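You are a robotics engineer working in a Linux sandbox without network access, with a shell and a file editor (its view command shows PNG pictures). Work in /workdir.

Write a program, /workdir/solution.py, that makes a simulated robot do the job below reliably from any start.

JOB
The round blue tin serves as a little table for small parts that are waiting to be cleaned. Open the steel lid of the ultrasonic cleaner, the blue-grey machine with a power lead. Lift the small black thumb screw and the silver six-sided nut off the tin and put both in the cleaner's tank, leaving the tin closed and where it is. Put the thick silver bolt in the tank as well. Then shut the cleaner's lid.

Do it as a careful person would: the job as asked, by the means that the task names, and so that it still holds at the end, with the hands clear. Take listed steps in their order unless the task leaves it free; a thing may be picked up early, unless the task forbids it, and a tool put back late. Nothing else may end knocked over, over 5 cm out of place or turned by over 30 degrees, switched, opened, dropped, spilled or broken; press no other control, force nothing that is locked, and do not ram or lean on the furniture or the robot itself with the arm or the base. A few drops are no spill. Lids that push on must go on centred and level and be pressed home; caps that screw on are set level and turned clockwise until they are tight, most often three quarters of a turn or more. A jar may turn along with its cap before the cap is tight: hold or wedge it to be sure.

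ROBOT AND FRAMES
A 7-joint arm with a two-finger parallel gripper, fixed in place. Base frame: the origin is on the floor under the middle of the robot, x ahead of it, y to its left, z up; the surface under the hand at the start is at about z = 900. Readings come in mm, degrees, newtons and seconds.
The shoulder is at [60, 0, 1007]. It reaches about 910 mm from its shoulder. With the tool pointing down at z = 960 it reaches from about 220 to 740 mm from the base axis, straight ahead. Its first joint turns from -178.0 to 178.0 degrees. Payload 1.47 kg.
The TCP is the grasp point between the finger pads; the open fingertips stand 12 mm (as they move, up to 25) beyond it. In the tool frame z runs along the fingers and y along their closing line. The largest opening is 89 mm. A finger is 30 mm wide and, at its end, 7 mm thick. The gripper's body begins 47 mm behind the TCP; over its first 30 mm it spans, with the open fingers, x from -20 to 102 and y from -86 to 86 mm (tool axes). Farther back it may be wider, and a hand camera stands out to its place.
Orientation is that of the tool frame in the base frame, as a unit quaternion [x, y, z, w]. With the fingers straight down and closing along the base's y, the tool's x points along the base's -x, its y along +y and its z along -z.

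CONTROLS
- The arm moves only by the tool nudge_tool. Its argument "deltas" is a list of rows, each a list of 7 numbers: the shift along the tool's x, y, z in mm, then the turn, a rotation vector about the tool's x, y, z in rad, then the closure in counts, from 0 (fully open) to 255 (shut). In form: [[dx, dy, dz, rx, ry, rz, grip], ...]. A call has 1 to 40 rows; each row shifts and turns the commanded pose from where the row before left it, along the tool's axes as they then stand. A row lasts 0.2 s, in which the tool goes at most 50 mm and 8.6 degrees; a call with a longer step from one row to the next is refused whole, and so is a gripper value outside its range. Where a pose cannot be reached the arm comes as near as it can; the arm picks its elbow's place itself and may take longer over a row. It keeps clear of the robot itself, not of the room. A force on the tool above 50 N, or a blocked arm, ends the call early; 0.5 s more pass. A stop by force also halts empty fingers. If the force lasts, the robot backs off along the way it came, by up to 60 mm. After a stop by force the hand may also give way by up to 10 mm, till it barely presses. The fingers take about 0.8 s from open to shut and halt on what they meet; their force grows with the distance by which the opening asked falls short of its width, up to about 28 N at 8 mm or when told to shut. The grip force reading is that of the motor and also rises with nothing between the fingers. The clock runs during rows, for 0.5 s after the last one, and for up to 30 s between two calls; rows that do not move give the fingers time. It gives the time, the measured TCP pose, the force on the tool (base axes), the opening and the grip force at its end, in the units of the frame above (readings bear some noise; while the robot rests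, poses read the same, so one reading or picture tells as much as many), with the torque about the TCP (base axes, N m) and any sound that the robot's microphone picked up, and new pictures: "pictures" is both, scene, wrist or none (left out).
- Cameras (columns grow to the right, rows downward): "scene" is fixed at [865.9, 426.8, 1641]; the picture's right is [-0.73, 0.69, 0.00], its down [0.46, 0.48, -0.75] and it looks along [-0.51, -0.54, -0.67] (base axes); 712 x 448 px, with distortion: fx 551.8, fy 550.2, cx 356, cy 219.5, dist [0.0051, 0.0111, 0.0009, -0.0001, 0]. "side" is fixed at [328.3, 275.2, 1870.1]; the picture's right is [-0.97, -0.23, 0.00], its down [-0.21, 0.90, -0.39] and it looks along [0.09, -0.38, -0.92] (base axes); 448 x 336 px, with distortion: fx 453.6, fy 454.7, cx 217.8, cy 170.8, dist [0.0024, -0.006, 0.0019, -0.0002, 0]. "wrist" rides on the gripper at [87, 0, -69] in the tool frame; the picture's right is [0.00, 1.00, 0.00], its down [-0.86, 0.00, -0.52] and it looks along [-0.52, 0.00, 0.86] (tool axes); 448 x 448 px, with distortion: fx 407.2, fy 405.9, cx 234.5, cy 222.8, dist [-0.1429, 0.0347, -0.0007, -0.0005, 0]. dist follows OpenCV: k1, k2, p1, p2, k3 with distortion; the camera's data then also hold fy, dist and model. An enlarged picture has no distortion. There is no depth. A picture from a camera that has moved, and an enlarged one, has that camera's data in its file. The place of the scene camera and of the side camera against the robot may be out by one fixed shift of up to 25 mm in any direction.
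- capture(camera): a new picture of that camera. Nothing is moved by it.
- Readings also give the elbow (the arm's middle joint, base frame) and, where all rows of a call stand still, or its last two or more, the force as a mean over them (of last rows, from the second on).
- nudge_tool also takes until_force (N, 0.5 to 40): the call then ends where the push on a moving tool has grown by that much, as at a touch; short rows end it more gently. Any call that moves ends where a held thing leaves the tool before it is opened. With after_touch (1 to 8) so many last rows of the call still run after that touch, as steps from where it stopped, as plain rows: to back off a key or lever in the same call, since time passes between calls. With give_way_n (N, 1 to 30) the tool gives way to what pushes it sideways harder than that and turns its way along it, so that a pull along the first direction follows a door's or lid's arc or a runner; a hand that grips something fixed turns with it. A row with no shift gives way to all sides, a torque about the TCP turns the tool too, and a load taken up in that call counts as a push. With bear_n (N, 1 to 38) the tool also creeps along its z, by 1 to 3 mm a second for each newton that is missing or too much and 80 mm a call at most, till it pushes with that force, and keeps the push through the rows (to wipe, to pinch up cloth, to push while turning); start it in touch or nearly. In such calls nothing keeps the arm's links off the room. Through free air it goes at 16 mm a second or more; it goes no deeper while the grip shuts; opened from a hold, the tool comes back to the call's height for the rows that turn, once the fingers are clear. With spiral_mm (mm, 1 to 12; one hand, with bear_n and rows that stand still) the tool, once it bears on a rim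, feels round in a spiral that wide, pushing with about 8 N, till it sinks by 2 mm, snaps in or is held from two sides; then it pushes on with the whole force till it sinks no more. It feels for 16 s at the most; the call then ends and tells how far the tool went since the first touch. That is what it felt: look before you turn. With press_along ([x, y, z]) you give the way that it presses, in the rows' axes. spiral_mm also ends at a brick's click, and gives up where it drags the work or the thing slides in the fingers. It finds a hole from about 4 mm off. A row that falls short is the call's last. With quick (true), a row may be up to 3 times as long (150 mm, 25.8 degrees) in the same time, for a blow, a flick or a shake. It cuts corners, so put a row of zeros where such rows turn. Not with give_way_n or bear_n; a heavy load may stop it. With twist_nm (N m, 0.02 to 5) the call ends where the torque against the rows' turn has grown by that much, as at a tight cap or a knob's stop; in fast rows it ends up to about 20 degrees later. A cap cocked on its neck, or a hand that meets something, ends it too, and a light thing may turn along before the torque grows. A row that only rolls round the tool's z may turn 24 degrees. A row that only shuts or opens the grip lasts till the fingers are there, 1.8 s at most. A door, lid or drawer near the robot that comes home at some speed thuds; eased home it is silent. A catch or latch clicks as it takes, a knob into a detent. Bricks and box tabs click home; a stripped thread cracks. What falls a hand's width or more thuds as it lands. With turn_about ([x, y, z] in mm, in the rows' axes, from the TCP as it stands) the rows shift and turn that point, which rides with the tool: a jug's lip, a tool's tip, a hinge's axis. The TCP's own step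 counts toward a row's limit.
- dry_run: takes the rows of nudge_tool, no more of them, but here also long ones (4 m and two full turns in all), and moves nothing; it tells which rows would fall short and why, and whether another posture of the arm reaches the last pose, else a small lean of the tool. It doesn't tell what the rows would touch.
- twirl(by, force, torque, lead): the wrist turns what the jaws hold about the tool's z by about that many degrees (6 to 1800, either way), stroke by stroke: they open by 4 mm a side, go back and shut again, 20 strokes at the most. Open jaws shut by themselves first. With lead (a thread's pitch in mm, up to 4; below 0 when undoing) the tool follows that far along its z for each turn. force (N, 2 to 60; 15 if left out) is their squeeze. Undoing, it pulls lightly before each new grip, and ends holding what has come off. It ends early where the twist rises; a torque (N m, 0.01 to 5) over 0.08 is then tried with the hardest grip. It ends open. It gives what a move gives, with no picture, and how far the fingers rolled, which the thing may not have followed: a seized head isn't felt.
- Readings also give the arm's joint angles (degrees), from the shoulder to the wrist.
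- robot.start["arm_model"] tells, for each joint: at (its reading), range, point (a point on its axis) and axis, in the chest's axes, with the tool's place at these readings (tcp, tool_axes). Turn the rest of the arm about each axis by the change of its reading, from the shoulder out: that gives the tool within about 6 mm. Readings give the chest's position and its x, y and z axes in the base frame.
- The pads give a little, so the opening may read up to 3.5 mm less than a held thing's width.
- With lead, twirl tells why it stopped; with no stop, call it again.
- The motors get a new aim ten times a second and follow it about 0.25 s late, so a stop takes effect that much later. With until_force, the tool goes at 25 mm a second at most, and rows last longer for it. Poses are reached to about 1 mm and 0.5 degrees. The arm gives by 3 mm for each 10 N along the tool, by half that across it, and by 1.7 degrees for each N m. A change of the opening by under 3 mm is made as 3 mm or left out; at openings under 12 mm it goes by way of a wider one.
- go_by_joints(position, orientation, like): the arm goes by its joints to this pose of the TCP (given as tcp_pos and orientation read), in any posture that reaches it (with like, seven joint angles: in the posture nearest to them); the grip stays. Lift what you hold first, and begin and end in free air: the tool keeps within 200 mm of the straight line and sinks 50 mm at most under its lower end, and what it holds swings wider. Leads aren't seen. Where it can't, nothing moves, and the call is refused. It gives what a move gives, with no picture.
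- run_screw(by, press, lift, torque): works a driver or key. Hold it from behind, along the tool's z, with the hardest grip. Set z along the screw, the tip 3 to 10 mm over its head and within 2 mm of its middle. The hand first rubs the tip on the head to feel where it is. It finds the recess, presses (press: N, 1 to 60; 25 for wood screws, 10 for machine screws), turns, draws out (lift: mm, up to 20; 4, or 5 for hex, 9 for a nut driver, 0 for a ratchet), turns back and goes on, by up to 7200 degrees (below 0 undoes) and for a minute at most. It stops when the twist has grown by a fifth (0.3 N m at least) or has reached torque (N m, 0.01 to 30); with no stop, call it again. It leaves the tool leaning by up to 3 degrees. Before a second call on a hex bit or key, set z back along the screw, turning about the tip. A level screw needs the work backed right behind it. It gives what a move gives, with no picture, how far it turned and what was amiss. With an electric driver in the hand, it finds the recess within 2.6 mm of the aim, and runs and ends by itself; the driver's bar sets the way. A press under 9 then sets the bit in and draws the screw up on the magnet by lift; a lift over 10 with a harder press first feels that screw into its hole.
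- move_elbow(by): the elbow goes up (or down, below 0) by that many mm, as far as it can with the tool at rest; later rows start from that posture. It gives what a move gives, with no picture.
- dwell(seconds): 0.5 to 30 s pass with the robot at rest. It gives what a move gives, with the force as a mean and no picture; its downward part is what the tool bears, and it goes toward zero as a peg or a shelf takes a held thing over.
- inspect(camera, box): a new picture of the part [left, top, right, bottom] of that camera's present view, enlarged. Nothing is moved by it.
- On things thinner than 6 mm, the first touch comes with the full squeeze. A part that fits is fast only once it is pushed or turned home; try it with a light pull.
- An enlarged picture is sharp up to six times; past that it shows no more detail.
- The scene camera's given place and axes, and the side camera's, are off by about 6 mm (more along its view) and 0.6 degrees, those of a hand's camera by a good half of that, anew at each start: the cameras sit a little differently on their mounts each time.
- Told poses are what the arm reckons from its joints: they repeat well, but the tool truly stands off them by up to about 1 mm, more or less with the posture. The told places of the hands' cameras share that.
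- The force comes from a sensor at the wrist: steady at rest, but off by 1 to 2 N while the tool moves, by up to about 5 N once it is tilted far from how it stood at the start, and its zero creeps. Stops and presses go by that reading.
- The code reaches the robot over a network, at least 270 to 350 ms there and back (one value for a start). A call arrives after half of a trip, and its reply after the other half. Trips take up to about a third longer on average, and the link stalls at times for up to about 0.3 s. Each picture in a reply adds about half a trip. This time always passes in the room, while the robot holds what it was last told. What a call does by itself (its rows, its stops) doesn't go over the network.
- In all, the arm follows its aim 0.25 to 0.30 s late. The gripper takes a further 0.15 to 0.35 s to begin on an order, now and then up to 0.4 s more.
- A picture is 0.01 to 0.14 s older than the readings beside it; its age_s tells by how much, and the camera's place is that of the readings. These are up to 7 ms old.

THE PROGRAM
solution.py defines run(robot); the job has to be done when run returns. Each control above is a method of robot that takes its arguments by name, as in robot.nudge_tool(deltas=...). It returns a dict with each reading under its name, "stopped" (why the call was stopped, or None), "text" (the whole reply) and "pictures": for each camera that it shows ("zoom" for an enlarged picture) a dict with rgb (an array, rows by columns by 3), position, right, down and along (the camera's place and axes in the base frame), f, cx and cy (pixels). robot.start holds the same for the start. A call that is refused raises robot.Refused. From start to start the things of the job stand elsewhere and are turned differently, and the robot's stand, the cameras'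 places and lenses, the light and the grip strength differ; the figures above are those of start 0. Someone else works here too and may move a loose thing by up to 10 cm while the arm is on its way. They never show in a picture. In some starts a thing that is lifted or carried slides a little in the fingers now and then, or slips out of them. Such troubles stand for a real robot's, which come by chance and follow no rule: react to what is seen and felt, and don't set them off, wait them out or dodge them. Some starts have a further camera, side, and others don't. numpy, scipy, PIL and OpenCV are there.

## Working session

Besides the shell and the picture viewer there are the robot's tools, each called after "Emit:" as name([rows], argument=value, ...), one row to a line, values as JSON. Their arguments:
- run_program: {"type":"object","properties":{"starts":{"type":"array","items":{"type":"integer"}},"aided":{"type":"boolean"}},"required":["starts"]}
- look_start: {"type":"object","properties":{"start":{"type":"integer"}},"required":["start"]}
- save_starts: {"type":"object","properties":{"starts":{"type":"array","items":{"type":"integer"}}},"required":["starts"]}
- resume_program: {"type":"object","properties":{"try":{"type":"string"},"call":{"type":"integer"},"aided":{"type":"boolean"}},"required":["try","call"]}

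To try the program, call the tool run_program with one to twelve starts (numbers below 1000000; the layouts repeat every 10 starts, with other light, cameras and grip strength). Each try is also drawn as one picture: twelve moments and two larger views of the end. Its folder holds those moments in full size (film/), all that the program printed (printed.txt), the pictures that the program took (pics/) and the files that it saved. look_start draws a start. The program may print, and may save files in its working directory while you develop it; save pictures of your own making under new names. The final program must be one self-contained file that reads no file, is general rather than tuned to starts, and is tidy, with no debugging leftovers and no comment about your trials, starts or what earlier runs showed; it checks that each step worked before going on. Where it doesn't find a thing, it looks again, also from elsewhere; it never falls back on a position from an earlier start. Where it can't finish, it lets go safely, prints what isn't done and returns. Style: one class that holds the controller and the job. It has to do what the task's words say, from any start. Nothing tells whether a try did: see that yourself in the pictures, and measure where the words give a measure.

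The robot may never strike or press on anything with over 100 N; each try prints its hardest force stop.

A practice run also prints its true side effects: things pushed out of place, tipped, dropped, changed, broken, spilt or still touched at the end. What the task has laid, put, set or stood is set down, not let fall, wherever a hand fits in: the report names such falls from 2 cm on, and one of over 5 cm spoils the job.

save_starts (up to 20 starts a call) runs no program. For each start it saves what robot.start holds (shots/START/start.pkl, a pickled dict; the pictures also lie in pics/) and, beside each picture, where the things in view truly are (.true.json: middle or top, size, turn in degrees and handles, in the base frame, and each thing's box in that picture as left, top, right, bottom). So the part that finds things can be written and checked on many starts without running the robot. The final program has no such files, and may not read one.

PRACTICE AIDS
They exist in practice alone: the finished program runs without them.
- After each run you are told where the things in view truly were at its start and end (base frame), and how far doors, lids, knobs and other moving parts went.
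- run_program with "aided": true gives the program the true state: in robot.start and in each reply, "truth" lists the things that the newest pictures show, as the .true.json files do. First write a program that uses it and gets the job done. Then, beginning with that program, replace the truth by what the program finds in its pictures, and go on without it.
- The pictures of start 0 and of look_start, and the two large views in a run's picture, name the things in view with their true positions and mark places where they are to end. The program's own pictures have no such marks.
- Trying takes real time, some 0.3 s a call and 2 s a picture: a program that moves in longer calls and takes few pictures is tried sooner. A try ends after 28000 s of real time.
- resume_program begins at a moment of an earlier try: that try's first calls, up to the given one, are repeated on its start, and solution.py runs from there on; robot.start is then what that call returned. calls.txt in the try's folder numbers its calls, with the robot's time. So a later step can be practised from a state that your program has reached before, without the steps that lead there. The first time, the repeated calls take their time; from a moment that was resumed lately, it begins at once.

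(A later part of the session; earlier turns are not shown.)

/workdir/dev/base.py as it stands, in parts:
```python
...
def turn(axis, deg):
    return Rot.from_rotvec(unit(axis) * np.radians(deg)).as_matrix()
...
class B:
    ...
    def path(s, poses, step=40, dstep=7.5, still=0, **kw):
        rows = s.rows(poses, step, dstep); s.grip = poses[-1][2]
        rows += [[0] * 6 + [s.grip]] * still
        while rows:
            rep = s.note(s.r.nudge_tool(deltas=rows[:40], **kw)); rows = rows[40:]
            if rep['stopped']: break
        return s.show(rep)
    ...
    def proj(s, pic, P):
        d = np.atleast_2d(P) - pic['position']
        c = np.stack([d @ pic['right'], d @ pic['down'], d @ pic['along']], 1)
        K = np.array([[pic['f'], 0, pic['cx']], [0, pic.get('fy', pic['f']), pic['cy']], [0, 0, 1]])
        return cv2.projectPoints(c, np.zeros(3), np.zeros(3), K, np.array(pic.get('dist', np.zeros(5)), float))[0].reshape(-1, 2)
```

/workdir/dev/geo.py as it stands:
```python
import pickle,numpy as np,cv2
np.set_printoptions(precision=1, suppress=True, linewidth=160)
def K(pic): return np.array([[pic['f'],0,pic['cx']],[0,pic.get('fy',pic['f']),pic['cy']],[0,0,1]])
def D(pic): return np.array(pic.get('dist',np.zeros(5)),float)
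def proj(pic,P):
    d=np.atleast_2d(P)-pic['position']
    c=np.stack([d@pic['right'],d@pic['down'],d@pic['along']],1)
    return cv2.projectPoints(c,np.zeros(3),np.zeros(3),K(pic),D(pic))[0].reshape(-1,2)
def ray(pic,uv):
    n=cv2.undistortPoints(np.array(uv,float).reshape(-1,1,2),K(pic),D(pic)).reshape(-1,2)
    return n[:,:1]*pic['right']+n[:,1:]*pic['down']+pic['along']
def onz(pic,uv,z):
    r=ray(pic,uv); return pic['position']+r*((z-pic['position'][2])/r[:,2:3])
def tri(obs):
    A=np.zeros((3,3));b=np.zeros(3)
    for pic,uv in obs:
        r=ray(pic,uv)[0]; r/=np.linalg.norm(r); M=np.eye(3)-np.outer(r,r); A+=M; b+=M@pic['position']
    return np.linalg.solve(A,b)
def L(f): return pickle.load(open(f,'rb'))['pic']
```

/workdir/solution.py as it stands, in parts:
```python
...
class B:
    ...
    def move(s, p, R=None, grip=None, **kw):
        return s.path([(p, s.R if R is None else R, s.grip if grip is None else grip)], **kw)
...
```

```bash
cd /workdir; cat > t.py <<'E'
import sys; sys.path.insert(0,'dev')
from geo import *
from base import *
ims=[]
for n in ('g0','g1'):
    d=pickle.load(open(f'runs/004_start9/{n}.pkl','rb')); pic=d['pic']
    k=1.3
    im=cv2.resize(pic['rgb'][:,:,::-1],None,fx=k,fy=k,interpolation=cv2.INTER_CUBIC)
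    im=np.clip((im/255.)**.7*255,0,255).astype(np.uint8)
    ax=0 if n=='g0' else 1
    for a in range(-100,121,20):
        for z in range(-260,41,20):
            t=np.zeros(3); t[ax]=a; t[2]=z
            p=(proj(pic,d['p']+d['R']@t)[0]+.5)*k
            cv2.circle(im,(int(p[0]),int(p[1])),3 if (a%100==0 and z%100==0) else 1,(0,255,0) if a>=0 else (0,0,255),-1)
    ims.append(im[:,130:-130])
cv2.imwrite('m.png',np.hstack(ims))
def chain(m,q):
    R=np.eye(3);t=np.zeros(3);P=[];A=[]
    for a,p,q0,qi in zip(m['axis'],m['point'],m['at'],q):
        p=np.array(p);P.append(R@p+t+[0,0,1007]);A.append(R@a)
        Ri=turn(a,qi-q0); t=t+R@(p-Ri@p);R=R@Ri
    return np.array(P),np.array(A)
ims=[]
for n in ('g2','g3'):
    d=pickle.load(open(f'runs/004_start9/{n}.pkl','rb')); pic=d['pic']
    P,A=chain(d['model'],d['q']); print(P,np.round(A,2).tolist())
    k=672/pic['rgb'].shape[0]
    im=cv2.resize(pic['rgb'][:,:,::-1],None,fx=k,fy=k,interpolation=cv2.INTER_CUBIC)
    F=P[4]-A[4]*((P[4]-P[3])@A[4])
    pts=[P[1],P[2],P[3],F,P[4],P[6],d['p']]
    uv=((proj(pic,np.array(pts))+.5)*k).astype(np.int32)
    cv2.polylines(im,[uv],False,(0,255,0),1)
    for p,u in zip(pts,uv):
        cv2.circle(im,tuple(int(v) for v in u),int(45*pic['f']*k/((p-pic['position'])@pic['along'])),(0,0,255),1)
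    ims.append(im)
cv2.imwrite('m2.png',np.hstack(ims))
E
python3 t.py
```

```text
[[  60.     0.  1007. ]
 [  60.     0.  1007. ]
 [ 227.8   10.  1247. ]
 [ 270.8    7.6 1217. ]
 [ 621.8    1.5 1221.1]
 [ 621.8    1.5 1221.1]
 [ 720.5   -1.  1147.3]] [[0.0, 0.0, 1.0], [-0.06, 1.0, 0.0], [0.57, 0.03, 0.82], [0.02, 1.0, -0.05], [0.98, -0.03, -0.21], [0.03, 1.0, 0.01], [0.26, -0.0, -0.97]]
[[  60.     0.  1007. ]
 [  60.     0.  1007. ]
 [ 227.8   10.  1247. ]
 [ 270.8    7.6 1217. ]
 [ 621.8    1.5 1221.1]
 [ 621.8    1.5 1221.1]
 [ 720.5   -1.  1147.3]] [[0.0, 0.0, 1.0], [-0.06, 1.0, 0.0], [0.57, 0.03, 0.82], [0.02, 1.0, -0.05], [0.98, -0.03, -0.21], [0.03, 1.0, 0.01], [0.26, -0.0, -0.97]]
```

View /workdir/m.png

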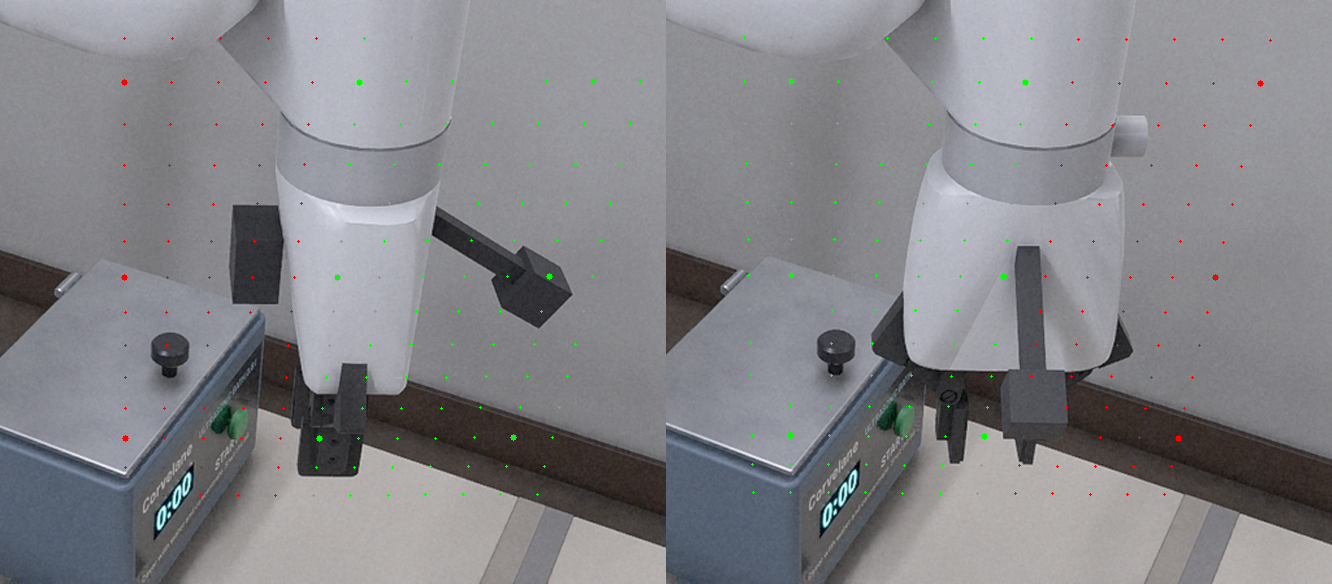

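View /workdir/m2.png

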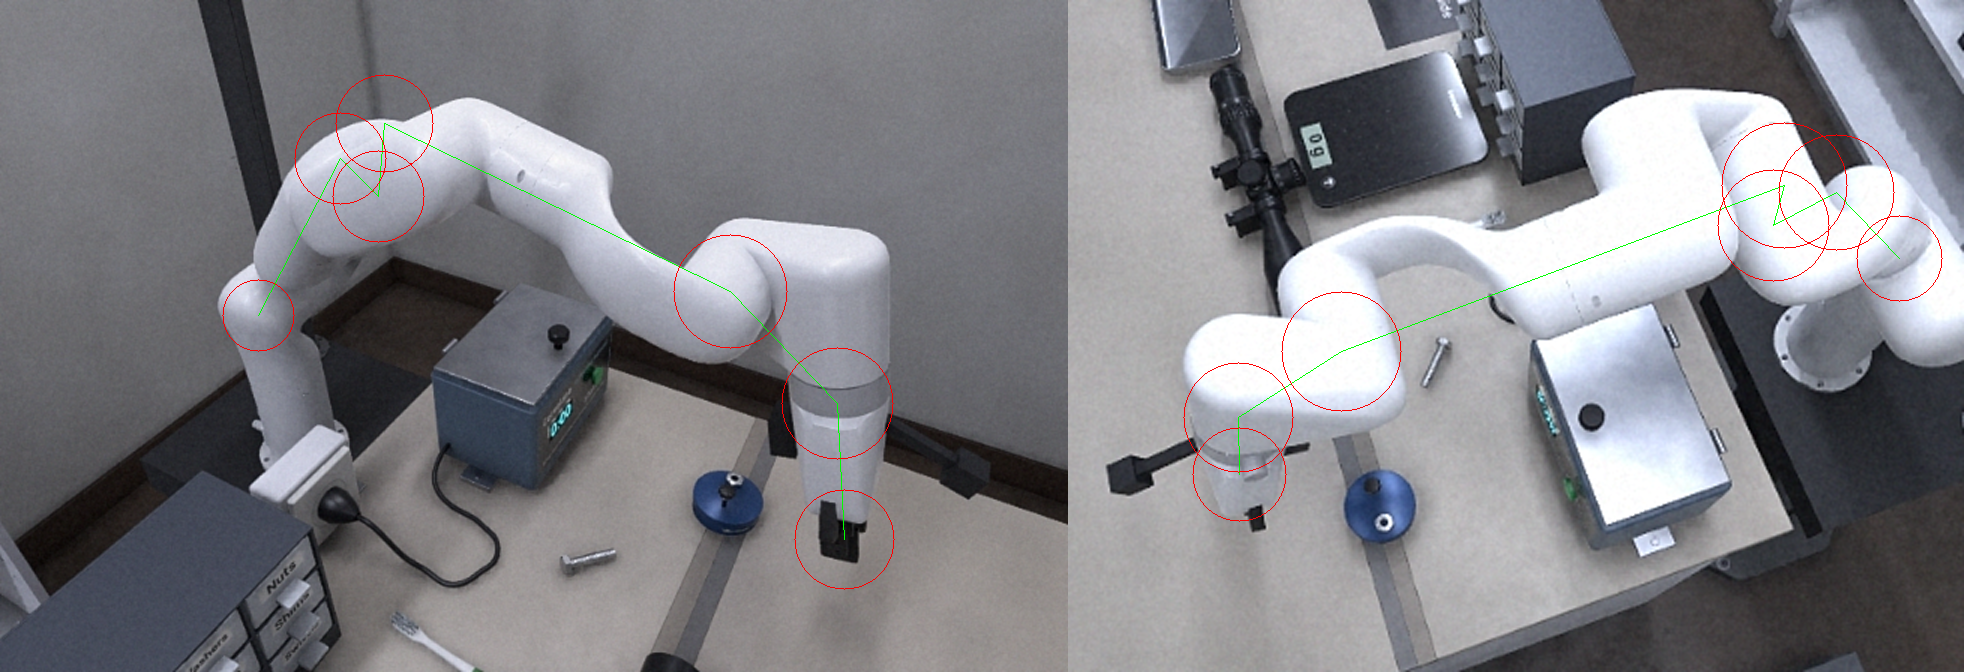

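```bash
cd /workdir; cat > t.py <<'E'
import sys; sys.path.insert(0,'dev')
from geo import *
P=lambda s: pickle.load(open(f'shots/{s}/start.pkl','rb'))['pictures']['scene']
print('pole',onz(P(0),[587,275],742),onz(P(1),[1197-712,197],742),onz(P(2),[627,848-448],742),onz(P(6),[42,360],742))
print('base',onz(P(0),[482,272],742),onz(P(1),[1118-712,168],742),onz(P(2),[555,755-448],742))
E
python3 t.py
cat > dev/head.py <<'E'
"""Put the thumb screw, the nut and the bolt into the ultrasonic cleaner and shut its lid.

Lengths are in mm, angles in degrees and forces in N; places are in the base frame.
The cleaner's own frame sits in the middle of the lid's hinge: x towards the knob, y along the hinge, z up.
"""
from itertools import product
from types import SimpleNamespace

import cv2
import numpy as np
from scipy import ndimage
from scipy.optimize import least_squares
from scipy.spatial.transform import Rotation

UP = np.array([0.0, 0.0, 1.0])
BENCH_Z = 900.0

# The cleaner, in its own frame.
HINGE_HEIGHT = 130.0
BODY_BOX = ((-2, -102, -130), (146, 102, 0))      # with the start key
LID_BOX = ((0, -96, -2), (126, 96, 3))
KNOB_BOX = ((95, -13, 0), (121, 13, 28))
LID_OUTLINE = (4.0, 124.0, 94.0, 1.5)             # back, front, half width, top
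KNOB = np.array([107.0, 0.0, 21.0])               # middle of the knob's head
KNOB_RADIUS, KNOB_THICKNESS = 12.0, 12.0
TANK_FLOOR = np.array([67.0, 0.0, -69.0])         # its middle
TANK_HALF = np.array([43.0, 75.0])
LID_OPEN = 98.0

TIN_RADIUS, TIN_HEIGHT = 37.0, 23.0
SCREW, NUT, BOLT = "thumb screw", "nut", "bolt"
GRIP_WIDTH = {SCREW: 16.0, NUT: 16.0, BOLT: 10.0}

# The hand, in the tool frame.
FULL_OPENING = 88.7
FINGER_REACH = 25.0                               # nearly shut fingertips, beyond the TCP
SHUT = 0.0


def unit(v):
    return np.asarray(v, float) / np.linalg.norm(v)


def turn(axis, angle):
    return Rotation.from_rotvec(unit(axis) * np.radians(angle)).as_matrix()


def level(angle):
    """The level unit vector at this bearing."""
    return np.array([np.cos(np.radians(angle)), np.sin(np.radians(angle)), 0.0])


def bearing(v):
    return np.degrees(np.arctan2(v[1], v[0]))


def wrap(angle, period=360.0):
    return (angle + period / 2) % period - period / 2


def attitude(heading, lean=0.0, towards=None):
    """Tool axes: fingers down, camera side at `heading`, then the tips swung out by `lean` to `towards`."""
    side = level(heading)
    upright = np.column_stack([side, np.cross(side, UP), -UP])
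    return turn(np.cross(level(heading if towards is None else towards), UP), lean) @ upright


def box_distance(points, box):
    """Signed distance of points from a box given by two corners."""
    beyond = np.maximum(np.array(box[0]) - points, points - np.array(box[1]))
    return np.linalg.norm(np.maximum(beyond, 0), axis=1) + np.minimum(beyond.max(axis=1), 0)

E
cat > dev/motion.py <<'E'

class CleanerJob:
    """Drives the arm, reads the cameras and does the job step by step."""

    def __init__(self, robot):
        self.robot = robot
        self.reading = robot.start
        self.opening_asked = FULL_OPENING
        self.bench_z = BENCH_Z
        self.hinge = self.cleaner_axes = self.heading = None
        self.lid_angle = 0.0
        self.tin = None
        self.mount_error = np.zeros(6)
        self.tank_view = None
        self.tank_content = np.zeros((0, 3))
        self.measure_arm(robot.start["arm_model"], np.array(robot.start["chest position"]))
        wrist = robot.start["pictures"]["wrist"]
        self.camera_offset = self.axes.T @ (wrist["position"] - self.tcp)

    # ------------------------------------------------------------------ arm model and clearance

    def measure_arm(self, model, chest):
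        """Take the link sizes from the robot's own description."""
        point, axis = np.array(model["point"]), np.array(model["axis"])
        self.shoulder = chest + point[1]
        self.upper_arm = np.linalg.norm(point[3] - point[1])
        self.forearm = np.linalg.norm(point[4] - point[3])
        self.forearm_bend = np.degrees(np.arccos(unit(point[4] - point[3]) @ unit(axis[4])))
        hand = np.array(model["tcp"]) - point[5]
        self.hand_length = hand @ axis[6]
        self.wrist_offset = np.linalg.norm(hand - self.hand_length * axis[6])

    def azimuth(self, place):
        return bearing(place - self.shoulder)

    def arm_shape(self, place, axes):
        """Spheres round the arm with its elbow up, and the reach that is left to spare."""
        z = axes[:, 2]
        knee = place - self.hand_length * z
        along = level(self.azimuth(knee))
        for _ in range(3):
            wrist = knee - self.wrist_offset * unit(along - (along @ z) * z)
            span = np.linalg.norm(wrist - self.shoulder)
            right = unit(np.cross(wrist - self.shoulder, UP))
            cosine = (self.upper_arm ** 2 + span ** 2 - self.forearm ** 2) / (2 * self.upper_arm * span)
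            rise = turn(right, np.degrees(np.arccos(np.clip(cosine, -1, 1))))
            elbow = self.shoulder + self.upper_arm * rise @ unit(wrist - self.shoulder)
            along = turn(right, -self.forearm_bend) @ unit(wrist - elbow)
        spheres = [self.shoulder + f * (elbow - self.shoulder) for f in (0.5, 0.75)]
        spheres += [elbow + side * right for side in (0, 40, 80)]
        spheres += [wrist - back * along + side * right for back in range(0, 281, 40) for side in (0, 60)]
        spheres += [knee, knee + 45 * z]
        return np.array(spheres), self.upper_arm + self.forearm - span

    @staticmethod
    def hand_outline(opening):
        """Points on the outside of the fingers, the gripper's body and the camera, in the tool frame."""
        z = np.arange(FINGER_REACH, -170, -12.0)
        stages = [-170, -135, -90, -62, -36, -10, FINGER_REACH]
        half = opening / 2
        back = np.interp(z, stages, [-42, -57, -57, -27, -18, -15, -15])
        front = np.interp(z, stages, [42, 40, 33, 27, 18, 15, 15])
        width = np.interp(z, stages, [55, 52, 55, 56 + half / 2, half + 33, half + 12, half + 7])
        rings = [np.column_stack([back + f * (front - back), s * width, z])
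                 for f, s in product((0, 0.5, 1), (-1, -0.5, 0, 0.5, 1))]
        return np.vstack(rings + [list(product((70, 90, 108), (-16, 16), (-50, -75, -95)))])

    def clearance(self, place, axes, opening):
        """Least distance of hand and arm from the cleaner; negative if they meet it or cannot reach."""
        spheres, spare = self.arm_shape(place, axes)
        if spare < 12:
            return spare - 100
        if self.hinge is None:
            return np.inf
        hand = place + self.hand_outline(opening) @ axes.T
        radius = np.r_[np.zeros(len(hand)), np.full(len(spheres), 45.0)]
        local = (np.vstack([hand, spheres]) - self.hinge) @ self.cleaner_axes
        on_lid = local @ turn([0, -1, 0], self.lid_angle)
        gaps = [box_distance(local, BODY_BOX), box_distance(on_lid, LID_BOX), box_distance(on_lid, KNOB_BOX)]
        return (np.min(gaps, axis=0) - radius).min()

    def on_cleaner(self, local, lid_angle=0.0):
        """Base-frame place of points given in the cleaner's frame, swung with the lid by `lid_angle`."""
        return self.hinge + np.asarray(local, float) @ (self.cleaner_axes @ turn([0, -1, 0], lid_angle)).T

    # ------------------------------------------------------------------ moving

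    @property
    def tcp(self):
        return np.array(self.reading["tcp_pos"], float)

    @property
    def axes(self):
        return Rotation.from_quat(self.reading["orientation"]).as_matrix()

    @staticmethod
    def closure(opening):
        """Gripper counts for an opening."""
        return float(np.interp(opening, [0.0, 11.9, 36.8, 71.9, FULL_OPENING], [255, 220, 150, 50, 0]))

    def follow(self, poses, **options):
        """Send one row for each (place, axes). True if nothing stopped the move."""
        place, axes, rows = self.tcp, self.axes, []
        for next_place, next_axes in poses:
            spin = Rotation.from_matrix(axes.T @ next_axes).as_rotvec()
            rows.append([*(axes.T @ (next_place - place)).tolist(), *spin.tolist(), self.closure(self.opening_asked)])
            place, axes = next_place, next_axes
        for first in range(0, len(rows), 40):
            self.reading = self.robot.nudge_tool(deltas=rows[first:first + 40], **options)
            if self.reading["stopped"]:
                return False
        return True

    def between(self, start, end, share):
        """The pose part way between two; the camera side swings round by the front, off the wrist's stops."""
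        parts = []
        for place, axes in (start, end):
            swing = np.cross(-UP, axes[:, 2])
            tilt = swing / np.sinc(np.arcsin(np.linalg.norm(swing)) / np.pi)
            heading = bearing(Rotation.from_rotvec(-tilt).apply(axes[:, 0]))
            parts.append(np.r_[place, tilt, wrap(heading - self.azimuth(place))])
        mix = parts[0] + share * (parts[1] - parts[0])
        return mix[:3], Rotation.from_rotvec(mix[3:6]).as_matrix() @ attitude(self.azimuth(mix[:3]) + mix[6])

    def line(self, start, end, step):
        """Poses along a straight line, at most `step` and a row's turn apart."""
        marks = [self.between(start, end, share) for share in np.linspace(0, 1, 5)]
        spin = 4 * max(Rotation.from_matrix(a[1].T @ b[1]).magnitude() for a, b in zip(marks, marks[1:]))
        count = int(max(np.linalg.norm(end[0] - start[0]) / step, np.degrees(spin) / 6.5)) + 1
        return [self.between(start, end, (i + 1) / count) for i in range(count)]

    def go_straight(self, place, axes=None, step=25.0, **options):
        end = (place, self.axes if axes is None else axes)
        return self.follow(self.line((self.tcp, self.axes), end, step), **options)

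    def route(self, place, axes):
        """The lowest way to a pose that keeps hand and arm well clear of the cleaner, or None."""
        start, end = (self.tcp, self.axes), (place, axes)
        opening = max(self.opening_asked, self.reading["opening"])
        margin = min(30, self.clearance(*start, opening) - 2, self.clearance(*end, opening) - 2)
        for height, shares in product((0, 210, 260, 310, 360), ((0, 1), (0.3, 1), (0, 0.7), (0.3, 0.7))):
            vias = [self.between(start, end, share) for share in shares]
            vias = [(np.r_[p[:2], max(p[2], self.bench_z + height)], a) for p, a in vias]
            stops = [start, *vias, end]
            poses = [pose for a, b in zip(stops, stops[1:]) for pose in self.line(a, b, 30.0)]
            if all(self.clearance(*pose, opening) >= margin for pose in poses):
                return poses
        return None

    def travel(self, place, axes):
        """Go to a pose through free air. True if the tool arrived."""
        poses = self.route(place, axes)
        return poses is not None and self.follow(poses) and np.linalg.norm(self.tcp - place) < 8

    def unwind(self, place, axes):
        """Go by the joints to a pose above the work, with the elbow up and the wrist far from its stops."""
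        azimuth = self.azimuth(place)
        like = [azimuth, 0, 0, 80, 0, 90, wrap(azimuth - bearing(axes[:, 0]))]
        self.reading = self.robot.go_by_joints(position=place.tolist(), like=[float(a) for a in like],
                                               orientation=Rotation.from_matrix(axes).as_quat().tolist())

    def set_jaws(self, opening):
        """Open or shut the fingers and return the opening that they reach."""
        self.opening_asked = opening
        self.reading = self.robot.nudge_tool(deltas=[[0.0] * 6 + [self.closure(opening)]] * 2)
        return self.reading["opening"]

    def feel_down(self, place, axes, early, late):
        """Lower the tool until it touches, which is due between `early` above `place` and `late` below it.

        Returns how far above `place` the touch came, or None if there was none.
        """
        free = (self.go_straight(place + early * UP, axes, step=5.0, until_force=5)
                and self.go_straight(place - late * UP, axes, step=1.5, until_force=3))
        return None if free else self.tcp[2] - place[2]

    def rise(self, height):
        return self.go_straight(self.tcp + height * UP, step=12.0)

    def view_pose(self, target, distances, headings=(0, 30, -30, 60, -60, 90, -90)):
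        """A pose with the wrist camera straight above `target`: the first one that is clear and within reach."""
        for distance, offset, lean in product(distances, headings, (22, 32, 15)):
            axes = attitude(self.azimuth(target) + offset, lean)
            place = target + distance * UP - axes @ self.camera_offset
            if self.clearance(place, axes, FULL_OPENING) > 25:
                return place, axes
        return None

    def move_over(self, target, distances, **options):
        pose = self.view_pose(target, distances, **options)
        self.opening_asked = FULL_OPENING
        return pose is not None and self.travel(*pose)

E
cat > dev/job.py <<'E'
    # ------------------------------------------------------------------ the lid

    def knob_pose(self, lid_angle, back=0.0):
        """The tool at the knob. It turns less than the lid does: the knob swivels between the pads."""
        axes = attitude(self.heading, 0.3 * lid_angle - 10)
        return self.on_cleaner(KNOB + 1.0 * UP, lid_angle) - (FINGER_REACH - 8 + back) * axes[:, 2], axes

    def holds_knob(self):
        return abs(self.reading["opening"] - 2 * KNOB_RADIUS) < 4

    def swing_lid(self, goal):
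        """Take the knob, carry it along its arc to the angle `goal`, let go and back off."""
        self.opening_asked = 50.0
        if not self.travel(*self.knob_pose(self.lid_angle, back=60)):
            raise RuntimeError("the hand cannot get to the lid's knob")
        if self.go_straight(*self.knob_pose(self.lid_angle), step=5.0, until_force=6):
            self.set_jaws(SHUT)
        if self.holds_knob():
            angles = np.linspace(self.lid_angle, goal, int(abs(goal - self.lid_angle) / 2.5) + 2)[1:]
            self.follow([self.knob_pose(angle) for angle in angles], until_force=25)
            self.debug_arc()
            if goal == 0 and self.holds_knob():
                self.go_straight(self.tcp - 5 * UP, step=1.0, until_force=4)
            self.lid_angle = min(np.arange(0.0, 101), key=lambda a: np.linalg.norm(self.knob_pose(a)[0] - self.tcp))
        self.set_jaws(50.0)
        self.go_straight(self.tcp - 60 * self.axes[:, 2], step=15.0)

    def bring_lid(self, goal, tolerance):
        """Swing the lid to an angle and check by sight that it stays there."""
        for _ in range(4):
            self.swing_lid(goal)
            self.lid_angle = self.measure_lid()
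            if abs(self.lid_angle - goal) <= tolerance:
                return
        raise RuntimeError(f"the lid stands at {self.lid_angle:.0f} degrees")

    # ------------------------------------------------------------------ the parts

    def grasp_poses(self, part):
        """Poses with the fingertips down on the part's support, either side of it, best first."""
        outwards = self.azimuth(part.place)
        opening = part.opening
        tips = np.array(list(product((-15, 15), (-opening / 2 - 7, opening / 2 + 7), [0])))
        options = []
        for heading, lean, towards in product(part.headings, range(0, 36, 5), range(-180, 180, 30)):
            if lean or not towards:
                roll = abs(lean * np.sin(np.radians(outwards + towards - heading)))
                cost = lean + roll + abs(wrap(heading - outwards)) / 8
                options.append((cost, heading, lean, outwards + towards))
        for _, heading, lean, towards in sorted(options):
            if abs(wrap(heading - outwards)) > 150:
                continue
            axes = attitude(heading, lean, towards)
            middle = np.r_[part.place[:2], part.support - (tips @ axes[2]).min()]
            depth = max((part.place[2] - middle[2]) / -axes[2, 2], 0.0)
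            place = middle + np.r_[depth * axes[:2, 2], 0] - FINGER_REACH * axes[:, 2]
            if all(self.clearance(place + up * UP, axes, opening) > 15 for up in (0, 30, 60)):
                yield place, axes

    def holds_part(self):
        return self.opening_asked == SHUT and 3.0 < self.reading["opening"] < 30.0

    def pick(self, part):
        """Take the part from where it was just seen and lift it. True if it is in the fingers."""
        pose = next(self.grasp_poses(part), None)
        if pose is None:
            raise RuntimeError(f"the hand cannot get at the {part.name}")
        place, axes = pose
        self.opening_asked = part.opening
        if not self.travel(place + 60 * UP, axes):
            return False
        touch = self.feel_down(place, axes, early=6, late=5)
        self.debug_pick(part, place, axes, touch)
        if touch is not None and touch < 4:
            self.rise(1.5)
            self.set_jaws(SHUT)
            if not self.holds_part():
                self.set_jaws(part.opening)
        self.go_straight(place + 60 * UP, axes, step=10.0)
        return self.holds_part()

    def free_spots(self, name):
        """Places on the tank's floor where the hand fits in, the ones clear of other parts first."""
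        if name == BOLT:
            spots, wish = product((0, -6, 6), range(-24, 25, 6)), (0, 24)
        else:
            spots, wish = product(range(-6, 22, 9), range(-24, 25, 6)), ((21, -24) if name == SCREW else (-6, -24))
        half = np.array([31.0 if name == BOLT else 15.0, GRIP_WIDTH[name] / 2 + 12, 1.0])

        def merit(spot):
            middle = np.r_[spot, 0.0]
            gap = box_distance(self.tank_content, (middle - half, middle + half)).min(initial=5.0)
            return gap - np.hypot(*np.subtract(spot, wish)) / 100

        return [self.on_cleaner(TANK_FLOOR + [x, y, 0]) for x, y in sorted(spots, key=merit, reverse=True)]

    def set_down(self, name):
        """Carry the held part to the tank, lower it until it touches the floor and let go."""
        axes = attitude(self.heading)
        for spot in self.free_spots(name)[:1]:
            place = spot + FINGER_REACH * UP
            above = place + 115 * UP
            if not self.travel(above, axes) or not self.holds_part():
                break
            touch = self.feel_down(place, axes, early=12, late=6)
            self.debug_place(name, touch)
            self.set_jaws(self.reading["opening"] + 10)
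            self.go_straight(above, axes, step=15.0)

    def put_in_tank(self, name):
        for _ in range(6):
            part = self.find_part(name)
            if self.pick(part):
                self.set_down(name)
            if self.new_in_tank(name):
                return
        raise RuntimeError(f"the {name} did not get into the tank")

    # ------------------------------------------------------------------ the job

    def work(self):
        steps = [("find the cleaner", self.locate_cleaner),
                 ("open the lid", self.open_cleaner),
                 *[(f"put the {name} in the tank", lambda name=name: self.put_in_tank(name))
                   for name in (SCREW, NUT, BOLT)],
                 ("shut the lid", lambda: self.bring_lid(0.0, 1.5))]
        for index, (title, step) in enumerate(steps):
            try:
                step()
            except (RuntimeError, self.robot.Refused) as trouble:
                print(f"Stopped: {trouble}. Not done: {', '.join(title for title, _ in steps[index:])}.")
                return
            print(f"Done: {title}.")

    def open_cleaner(self):
        self.bring_lid(LID_OPEN, 6.0)
        self.tank_view = self.view_tank()

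E
cat > dev/aided.py <<'E'
    def shot(self, tag, target=None, half=None, cam='wrist'):
        import pickle
        self.n = getattr(self, 'n', 0) + 1
        if target is None:
            rep = self.robot.capture(camera=cam); pic = rep['pictures'][cam]
        else:
            w = dict(self.robot.start['pictures']['wrist']); R0 = Rotation.from_quat(self.robot.start['orientation']).as_matrix()
            C = self.axes @ R0.T @ np.column_stack([w['right'], w['down'], w['along']])
            c = C.T @ (target - self.tcp - self.axes @ self.camera_offset)
            u = w['cx'] + w['f'] * c[0] / c[2]; v = w['cy'] + w['f'] * c[1] / c[2]; h = half * w['f'] / c[2]
            rep = self.robot.inspect(camera='wrist', box=[int(max(0, u - h)), int(max(0, v - h)), int(min(448, u + h)), int(min(448, v + h))]); pic = rep['pictures']['zoom']
        self.note(rep)
        pickle.dump(dict(pic=pic, truth=dict(self.truth), p=self.tcp, R=self.axes, lid=self.lid_angle), open('%02d_%s.pkl' % (self.n, tag), 'wb'))

    def note(self, rep):
        for t in rep.get('truth', []): self.truth[t['name']] = t

    def state(self, *a):
        r = self.reading
        print(*a, 't', r['time'], r['tcp_pos'], 'F', r['contact_force'], 'open', r['opening'], 'q', np.round(r['joint angles']).astype(int).tolist(), (r['stopped'] or '')[:90], flush=True)

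    def debug_arc(self): self.state('arc')
    def debug_pick(self, part, place, axes, touch): self.state('pick', part.name, np.round(part.place), 'z', np.round(axes[:, 2], 2), 'hd %.0f' % bearing(axes[:, 0]), 'touch', touch)
    def debug_place(self, name, touch): self.state('place', name, 'touch', touch)

    def locate_cleaner(self):
        self.truth = {}; self.note(self.robot.start)
        lid = self.truth['cleaner lid']; self.hinge = np.array(lid['pivot']); ax = lid['axis']
        self.heading = bearing(ax) + 90; self.cleaner_axes = turn(UP, self.heading)
        knob = self.on_cleaner(KNOB)
        self.unwind(*self.view_pose(knob, [300])); self.shot('far'); self.state('far')
        for i, (h, d) in enumerate(((0, 210), (60, 210), (-60, 210))):
            print(self.move_over(knob, [d], headings=[h, h * 0.7])); self.shot('knob%d' % i)
        for i, lean in enumerate((-10,)):
            axes = attitude(self.heading, lean)
            print(self.travel(knob - 110 * axes[:, 2], axes)); self.shot('knob%d' % (i + 3))

    def measure_lid(self):
        print(self.move_over(self.on_cleaner([150, 0, 0]), [320, 360]))
        self.shot('lid'); print('lid', self.lid_angle, self.truth['cleaner lid']['now'])
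        return self.truth['cleaner lid']['now']

    def view_tank(self):
        floor = self.on_cleaner(TANK_FLOOR)
        print(self.move_over(floor, [350, 380]))
        self.shot('tank', floor, 95); self.state('tank')

    def new_in_tank(self, name):
        self.view_tank(); t = self.truth[{SCREW: 'small thumb screw'}.get(name, name)]
        loc = (np.array(t['centre']) - self.on_cleaner(TANK_FLOOR)) @ self.cleaner_axes
        print('in tank?', name, np.round(loc), t['tilt'])
        ok = np.all(np.abs(loc[:2]) < TANK_HALF) and 0 < loc[2] < 40
        if ok: self.tank_content = np.vstack([self.tank_content] + [[loc[0] + a, loc[1] + b, 0] for a in (-8, 8) for b in (-8, 8)])
        return ok

    def find_part(self, name):
        key = {SCREW: 'small thumb screw'}.get(name, name)
        self.shot('scene', cam='scene')
        t = self.truth[key]; c = np.array(t['centre'])
        if name != NUT:
            print(self.move_over(np.r_[c[:2] + [50, -60], 900], [420, 380, 340])); self.shot('survey')
        for _ in range(4):
            t = self.truth[key]; c = np.array(t['centre'])
            print(self.move_over(c, [210, 250, 290, 330])); self.shot('over_' + name[-3:]); self.shot('zoom_' + name[-3:], c, 55)
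            t = self.truth[key]
            if np.linalg.norm(np.array(t['centre']) - c) < 3: break
            print('MOVED', name, c, t)
        foot, top = t['foot_top_z']
        c = np.array(t['centre'], float)
        heads = {SCREW: np.arange(0, 360, 30.0) + self.azimuth(c), NUT: np.arange(0, 360, 60.0) + t['yaw'], BOLT: np.array([0, 180.0]) + t['yaw']}[name]
        if name == SCREW and t['tilt'] < 10: c[2] = top - 4
        return SimpleNamespace(name=name, place=c, support=foot, headings=heads, opening=GRIP_WIDTH[name] + 14)

E
cat > dev/tail.py <<'E'

def run(robot):
    CleanerJob(robot).work()
E
cat dev/{head,motion,aided,job,tail}.py > solution.py
```

```text
pole [[-66.7 177.6 742. ]] [[-130.2  167.8  742. ]] [[-128.5  168.3  742. ]] [[-101.5  157.3  742. ]]
base [[ 93.5  14.4 742. ]] [[ 38.5   1.3 742. ]] [[ 33.7  -6.3 742. ]]
```

Emit:
run_program(starts=[5], aided=true)

```text
start 5: the program ran to its end; ended at 191 s after 84 calls; force stops 0; side effects: none; picture: runs/005_start5/film.png
truly, at the start (base frame, mm): cleaner lid middle [305.0, 397.0, 1030.0], turned to -0.0 degrees (shut 0.0, open 100.0); small thumb screw middle [506.0, 555.0, 936.0], turned 135.0 degrees; nut middle [481.0, 580.0, 927.0], turned 135.0 degrees; bolt middle [535.0, 332.0, 909.0], turned -27.0 degrees; paste wax tin middle [495.0, 566.0, 910.0], turned 135.0 degrees; nuts drawer middle [516.0, 85.0, 1027.0], slid to 0.0 (shut 0.0, open 85.0); cleaner plug middle [419.0, 165.0, 952.0], turned 135.0 degrees; shims drawer middle [516.0, 85.0, 982.0], slid to 0.0 (shut 0.0, open 85.0); washers drawer middle [569.0, 32.0, 1027.0], slid to 0.0 (shut 0.0, open 85.0); studs drawer middle [569.0, 32.0, 982.0], slid to 0.0 (shut 0.0, open 85.0);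 swivels drawer middle [516.0, 85.0, 937.0], slid to 0.0 (shut 0.0, open 85.0); screws drawer middle [622.0, -21.0, 1027.0], slid to 0.0 (shut 0.0, open 85.0); small parts cabinet middle [566.0, 29.0, 979.0], turned 135.0 degrees; jags drawer middle [569.0, 32.0, 937.0], slid to 0.0 (shut 0.0, open 85.0); cleaner lead middle [446.0, 266.0, 914.0]; springs drawer middle [622.0, -21.0, 982.0], slid to 0.0 (shut 0.0, open 85.0)
truly, at the end (base frame, mm): cleaner lid middle [305.0, 397.0, 1030.0], turned to -0.0 degrees (shut 0.0, open 100.0); small thumb screw middle [339.0, 392.0, 967.0], turned 151.0 degrees; cleaner tank middle [304.0, 396.0, 992.0], turned 135.0 degrees; nut middle [299.0, 393.0, 965.0], turned 105.0 degrees; bolt middle [286.0, 414.0, 970.0], turned 43.0 degrees; paste wax tin middle [495.0, 566.0, 910.0], turned 135.0 degrees; cleaner start key middle [325.0, 476.0, 972.0], slid to -0.0 (shut 0.0, open 3.0); cleaner lead middle [446.0, 266.0, 914.0]; cleaner plug middle [419.0, 165.0, 952.0], turned 135.0 degrees; wax tin lid middle [495.0, 566.0, 919.0], turned 135.0 degrees; nuts drawer middle [516.0, 85.0, 1027.0], slid to 0.0 (shut 0.0, open 85.0)
truly, parts that move: cleaner lid turns from 0 (shut) to 100 (open) degrees: -0 at the start, -0 to 99.2 on the way, -0 at the end; nuts drawer slides from 0 (shut) to 85 (open) mm: 0 at the start, 0 to 0 on the way, 0 at the end; shims drawer slides from 0 (shut) to 85 (open) mm: 0 at the start, 0 to 0 on the way, 0 at the end; washers drawer slides from 0 (shut) to 85 (open) mm: 0 at the start, 0 to 0 on the way, 0 at the end; studs drawer slides from 0 (shut) to 85 (open) mm: 0 at the start, 0 to 0 on the way, 0 at the end; swivels drawer slides from 0 (shut) to 85 (open) mm: 0 at the start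, 0 to 0 on the way, 0 at the end; screws drawer slides from 0 (shut) to 85 (open) mm: 0 at the start, 0 to 0 on the way, 0 at the end; jags drawer slides from 0 (shut) to 85 (open) mm: 0 at the start, 0 to 0 on the way, 0 at the end
far t 3.7 [303.0, 378.4, 1254.4] F [0.0, 0.0, 0.2] open 88.7 q [55, -16, 1, 93, 1, 81, -1] 
True
True
True
True
Done: find the cleaner.
arc t 36.4 [227.0, 318.7, 1153.2] F [-0.4, 0.2, 4.8] open 24.1 q [54, -37, 8, 125, 0, 73, 17] 
True
lid 97.0 99.2
True
tank t 46.3 [274.1, 349.6, 1213.6] F [-0.2, 0.1, 0.1] open 88.4 q [55, -26, 2, 109, 2, 75, -1] 
Done: open the lid.
True
True
pick thumb screw [506. 555. 946.] z [ 0.16  0.2  -0.97] hd 51 touch -0.13043133376447713 t 63.2 [505.6, 553.9, 950.9] F [0.0, -0.1, 1.2] open 30.4 q [51, 39, 0, 69, 0, 57, 0] stopped in row 7: the force on the tool changed by as much as was asked; the commanded pos
place thumb screw touch 3.6000000000000227 t 79.2 [336.3, 394.5, 989.6] F [-0.2, 0.0, 0.9] open 16.5 q [52, 2, 3, 111, 0, 67, 10] stopped in row 8: the force on the tool changed by as much as was asked; the commanded pos
True
tank t 86.9 [275.0, 349.7, 1213.7] F [-0.5, 0.0, 0.3] open 88.4 q [53, -26, 4, 108, 2, 76, -2] 
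in tank? thumb screw [ 21. -28.   6.] 74
Done: put the thumb screw in the tank.
True
pick nut [481. 580. 927.] z [ 0.03  0.26 -0.97] hd 75 touch -0.4751981758012107 t 100.8 [480.0, 573.2, 951.4] F [-0.2, 0.2, 1.3] open 29.9 q [46, 42, 8, 64, 3, 62, -24] stopped in row 7: the force on the tool changed by as much as was asked; the commanded pos
place nut touch 7.2000000000000455 t 116.2 [296.3, 396.8, 993.2] F [-0.3, 0.0, 0.9] open 16.5 q [51, -2, 9, 115, 0, 67, 14] stopped in row 5: the force on the tool changed by as much as was asked; the commanded pos
True
tank t 122.8 [276.0, 349.0, 1214.0] F [-0.1, -0.1, 0.1] open 88.7 q [50, -26, 6, 109, 4, 76, -3] 
in tank? nut [-6.  6.  4.] 0
Done: put the nut in the tank.
True
True
pick bolt [535. 332. 909.] z [ 0.  0. -1.] hd -27 touch -0.10000000000002274 t 141.0 [535.8, 332.2, 924.9] F [-0.3, 0.2, 1.1] open 24.1 q [42, 23, -9, 94, 4, 64, 60] stopped in row 8: the force on the tool changed by as much as was asked; the commanded pos
place bolt touch 6.7000000000000455 t 158.0 [287.5, 413.9, 992.7] F [-0.4, 0.0, 0.8] open 9.6 q [52, 0, 9, 113, 0, 68, 16] stopped in row 7: the force on the tool changed by as much as was asked; the commanded pos
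True
tank t 164.6 [275.6, 348.1, 1213.3] F [-0.2, 0.1, 0.1] open 88.7 q [50, -27, 5, 109, 4, 75, -3] 
in tank? bolt [-1. 25.  9.] 0
Done: put the bolt in the tank.
arc t 181.6 [333.5, 425.2, 1067.8] F [-3.1, -7.1, -0.5] open 24.1 q [46, 15, 12, 80, -1, 95, 13] 
True
lid 0.0 -0.0
Done: shut the lid.
```

```bash
cd /workdir; python3 - <<'E'
import re
s=open('dev/job.py').read()
a=s.index('    def free_spots'); b=s.index('    def put_in_tank')
s=s[:a]+'''    def free_spots(self, name):
        """Places on the tank's floor where the hand fits in, the ones clear of other parts first."""
        wish = {SCREW: (20, -24), NUT: (8, 42), BOLT: (0, 8)}[name]
        spots = product((0,) if name == BOLT else (-4, 8, 20), range(-42, 43, 6))
        half = np.array([31.0 if name == BOLT else 15.0, GRIP_WIDTH[name] / 2 + 12, 1.0])

        def merit(spot):
            middle = np.r_[spot, 0.0]
            gap = box_distance(self.tank_content, (middle - half, middle + half)).min(initial=4.0)
            return gap - np.hypot(*np.subtract(spot, wish)) / 100

        return sorted(spots, key=merit, reverse=True)

    def set_down(self, name):
        """Carry the held part to the tank, lower it until it touches the floor and let go."""
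        for x, y in self.free_spots(name)[:1]:
            axes = attitude(self.heading, np.sign(y) * max(abs(y) - 24, 0), self.heading + 90)
            place = self.on_cleaner(TANK_FLOOR + [x, y, 0]) - FINGER_REACH * axes[:, 2]
            above = place + 115 * UP
            if not self.travel(above, axes) or not self.holds_part():
                break
            touch = self.feel_down(place, axes, early=12, late=6)
            self.debug_place((name, x, y), touch)
            self.set_jaws(self.reading["opening"] + 10)
            self.go_straight(above, axes, step=15.0)

'''+s[b:]
open('dev/job.py','w').write(s)
E
cat dev/{head,motion,aided,job,tail}.py > solution.py
```

```text
(no output)
```

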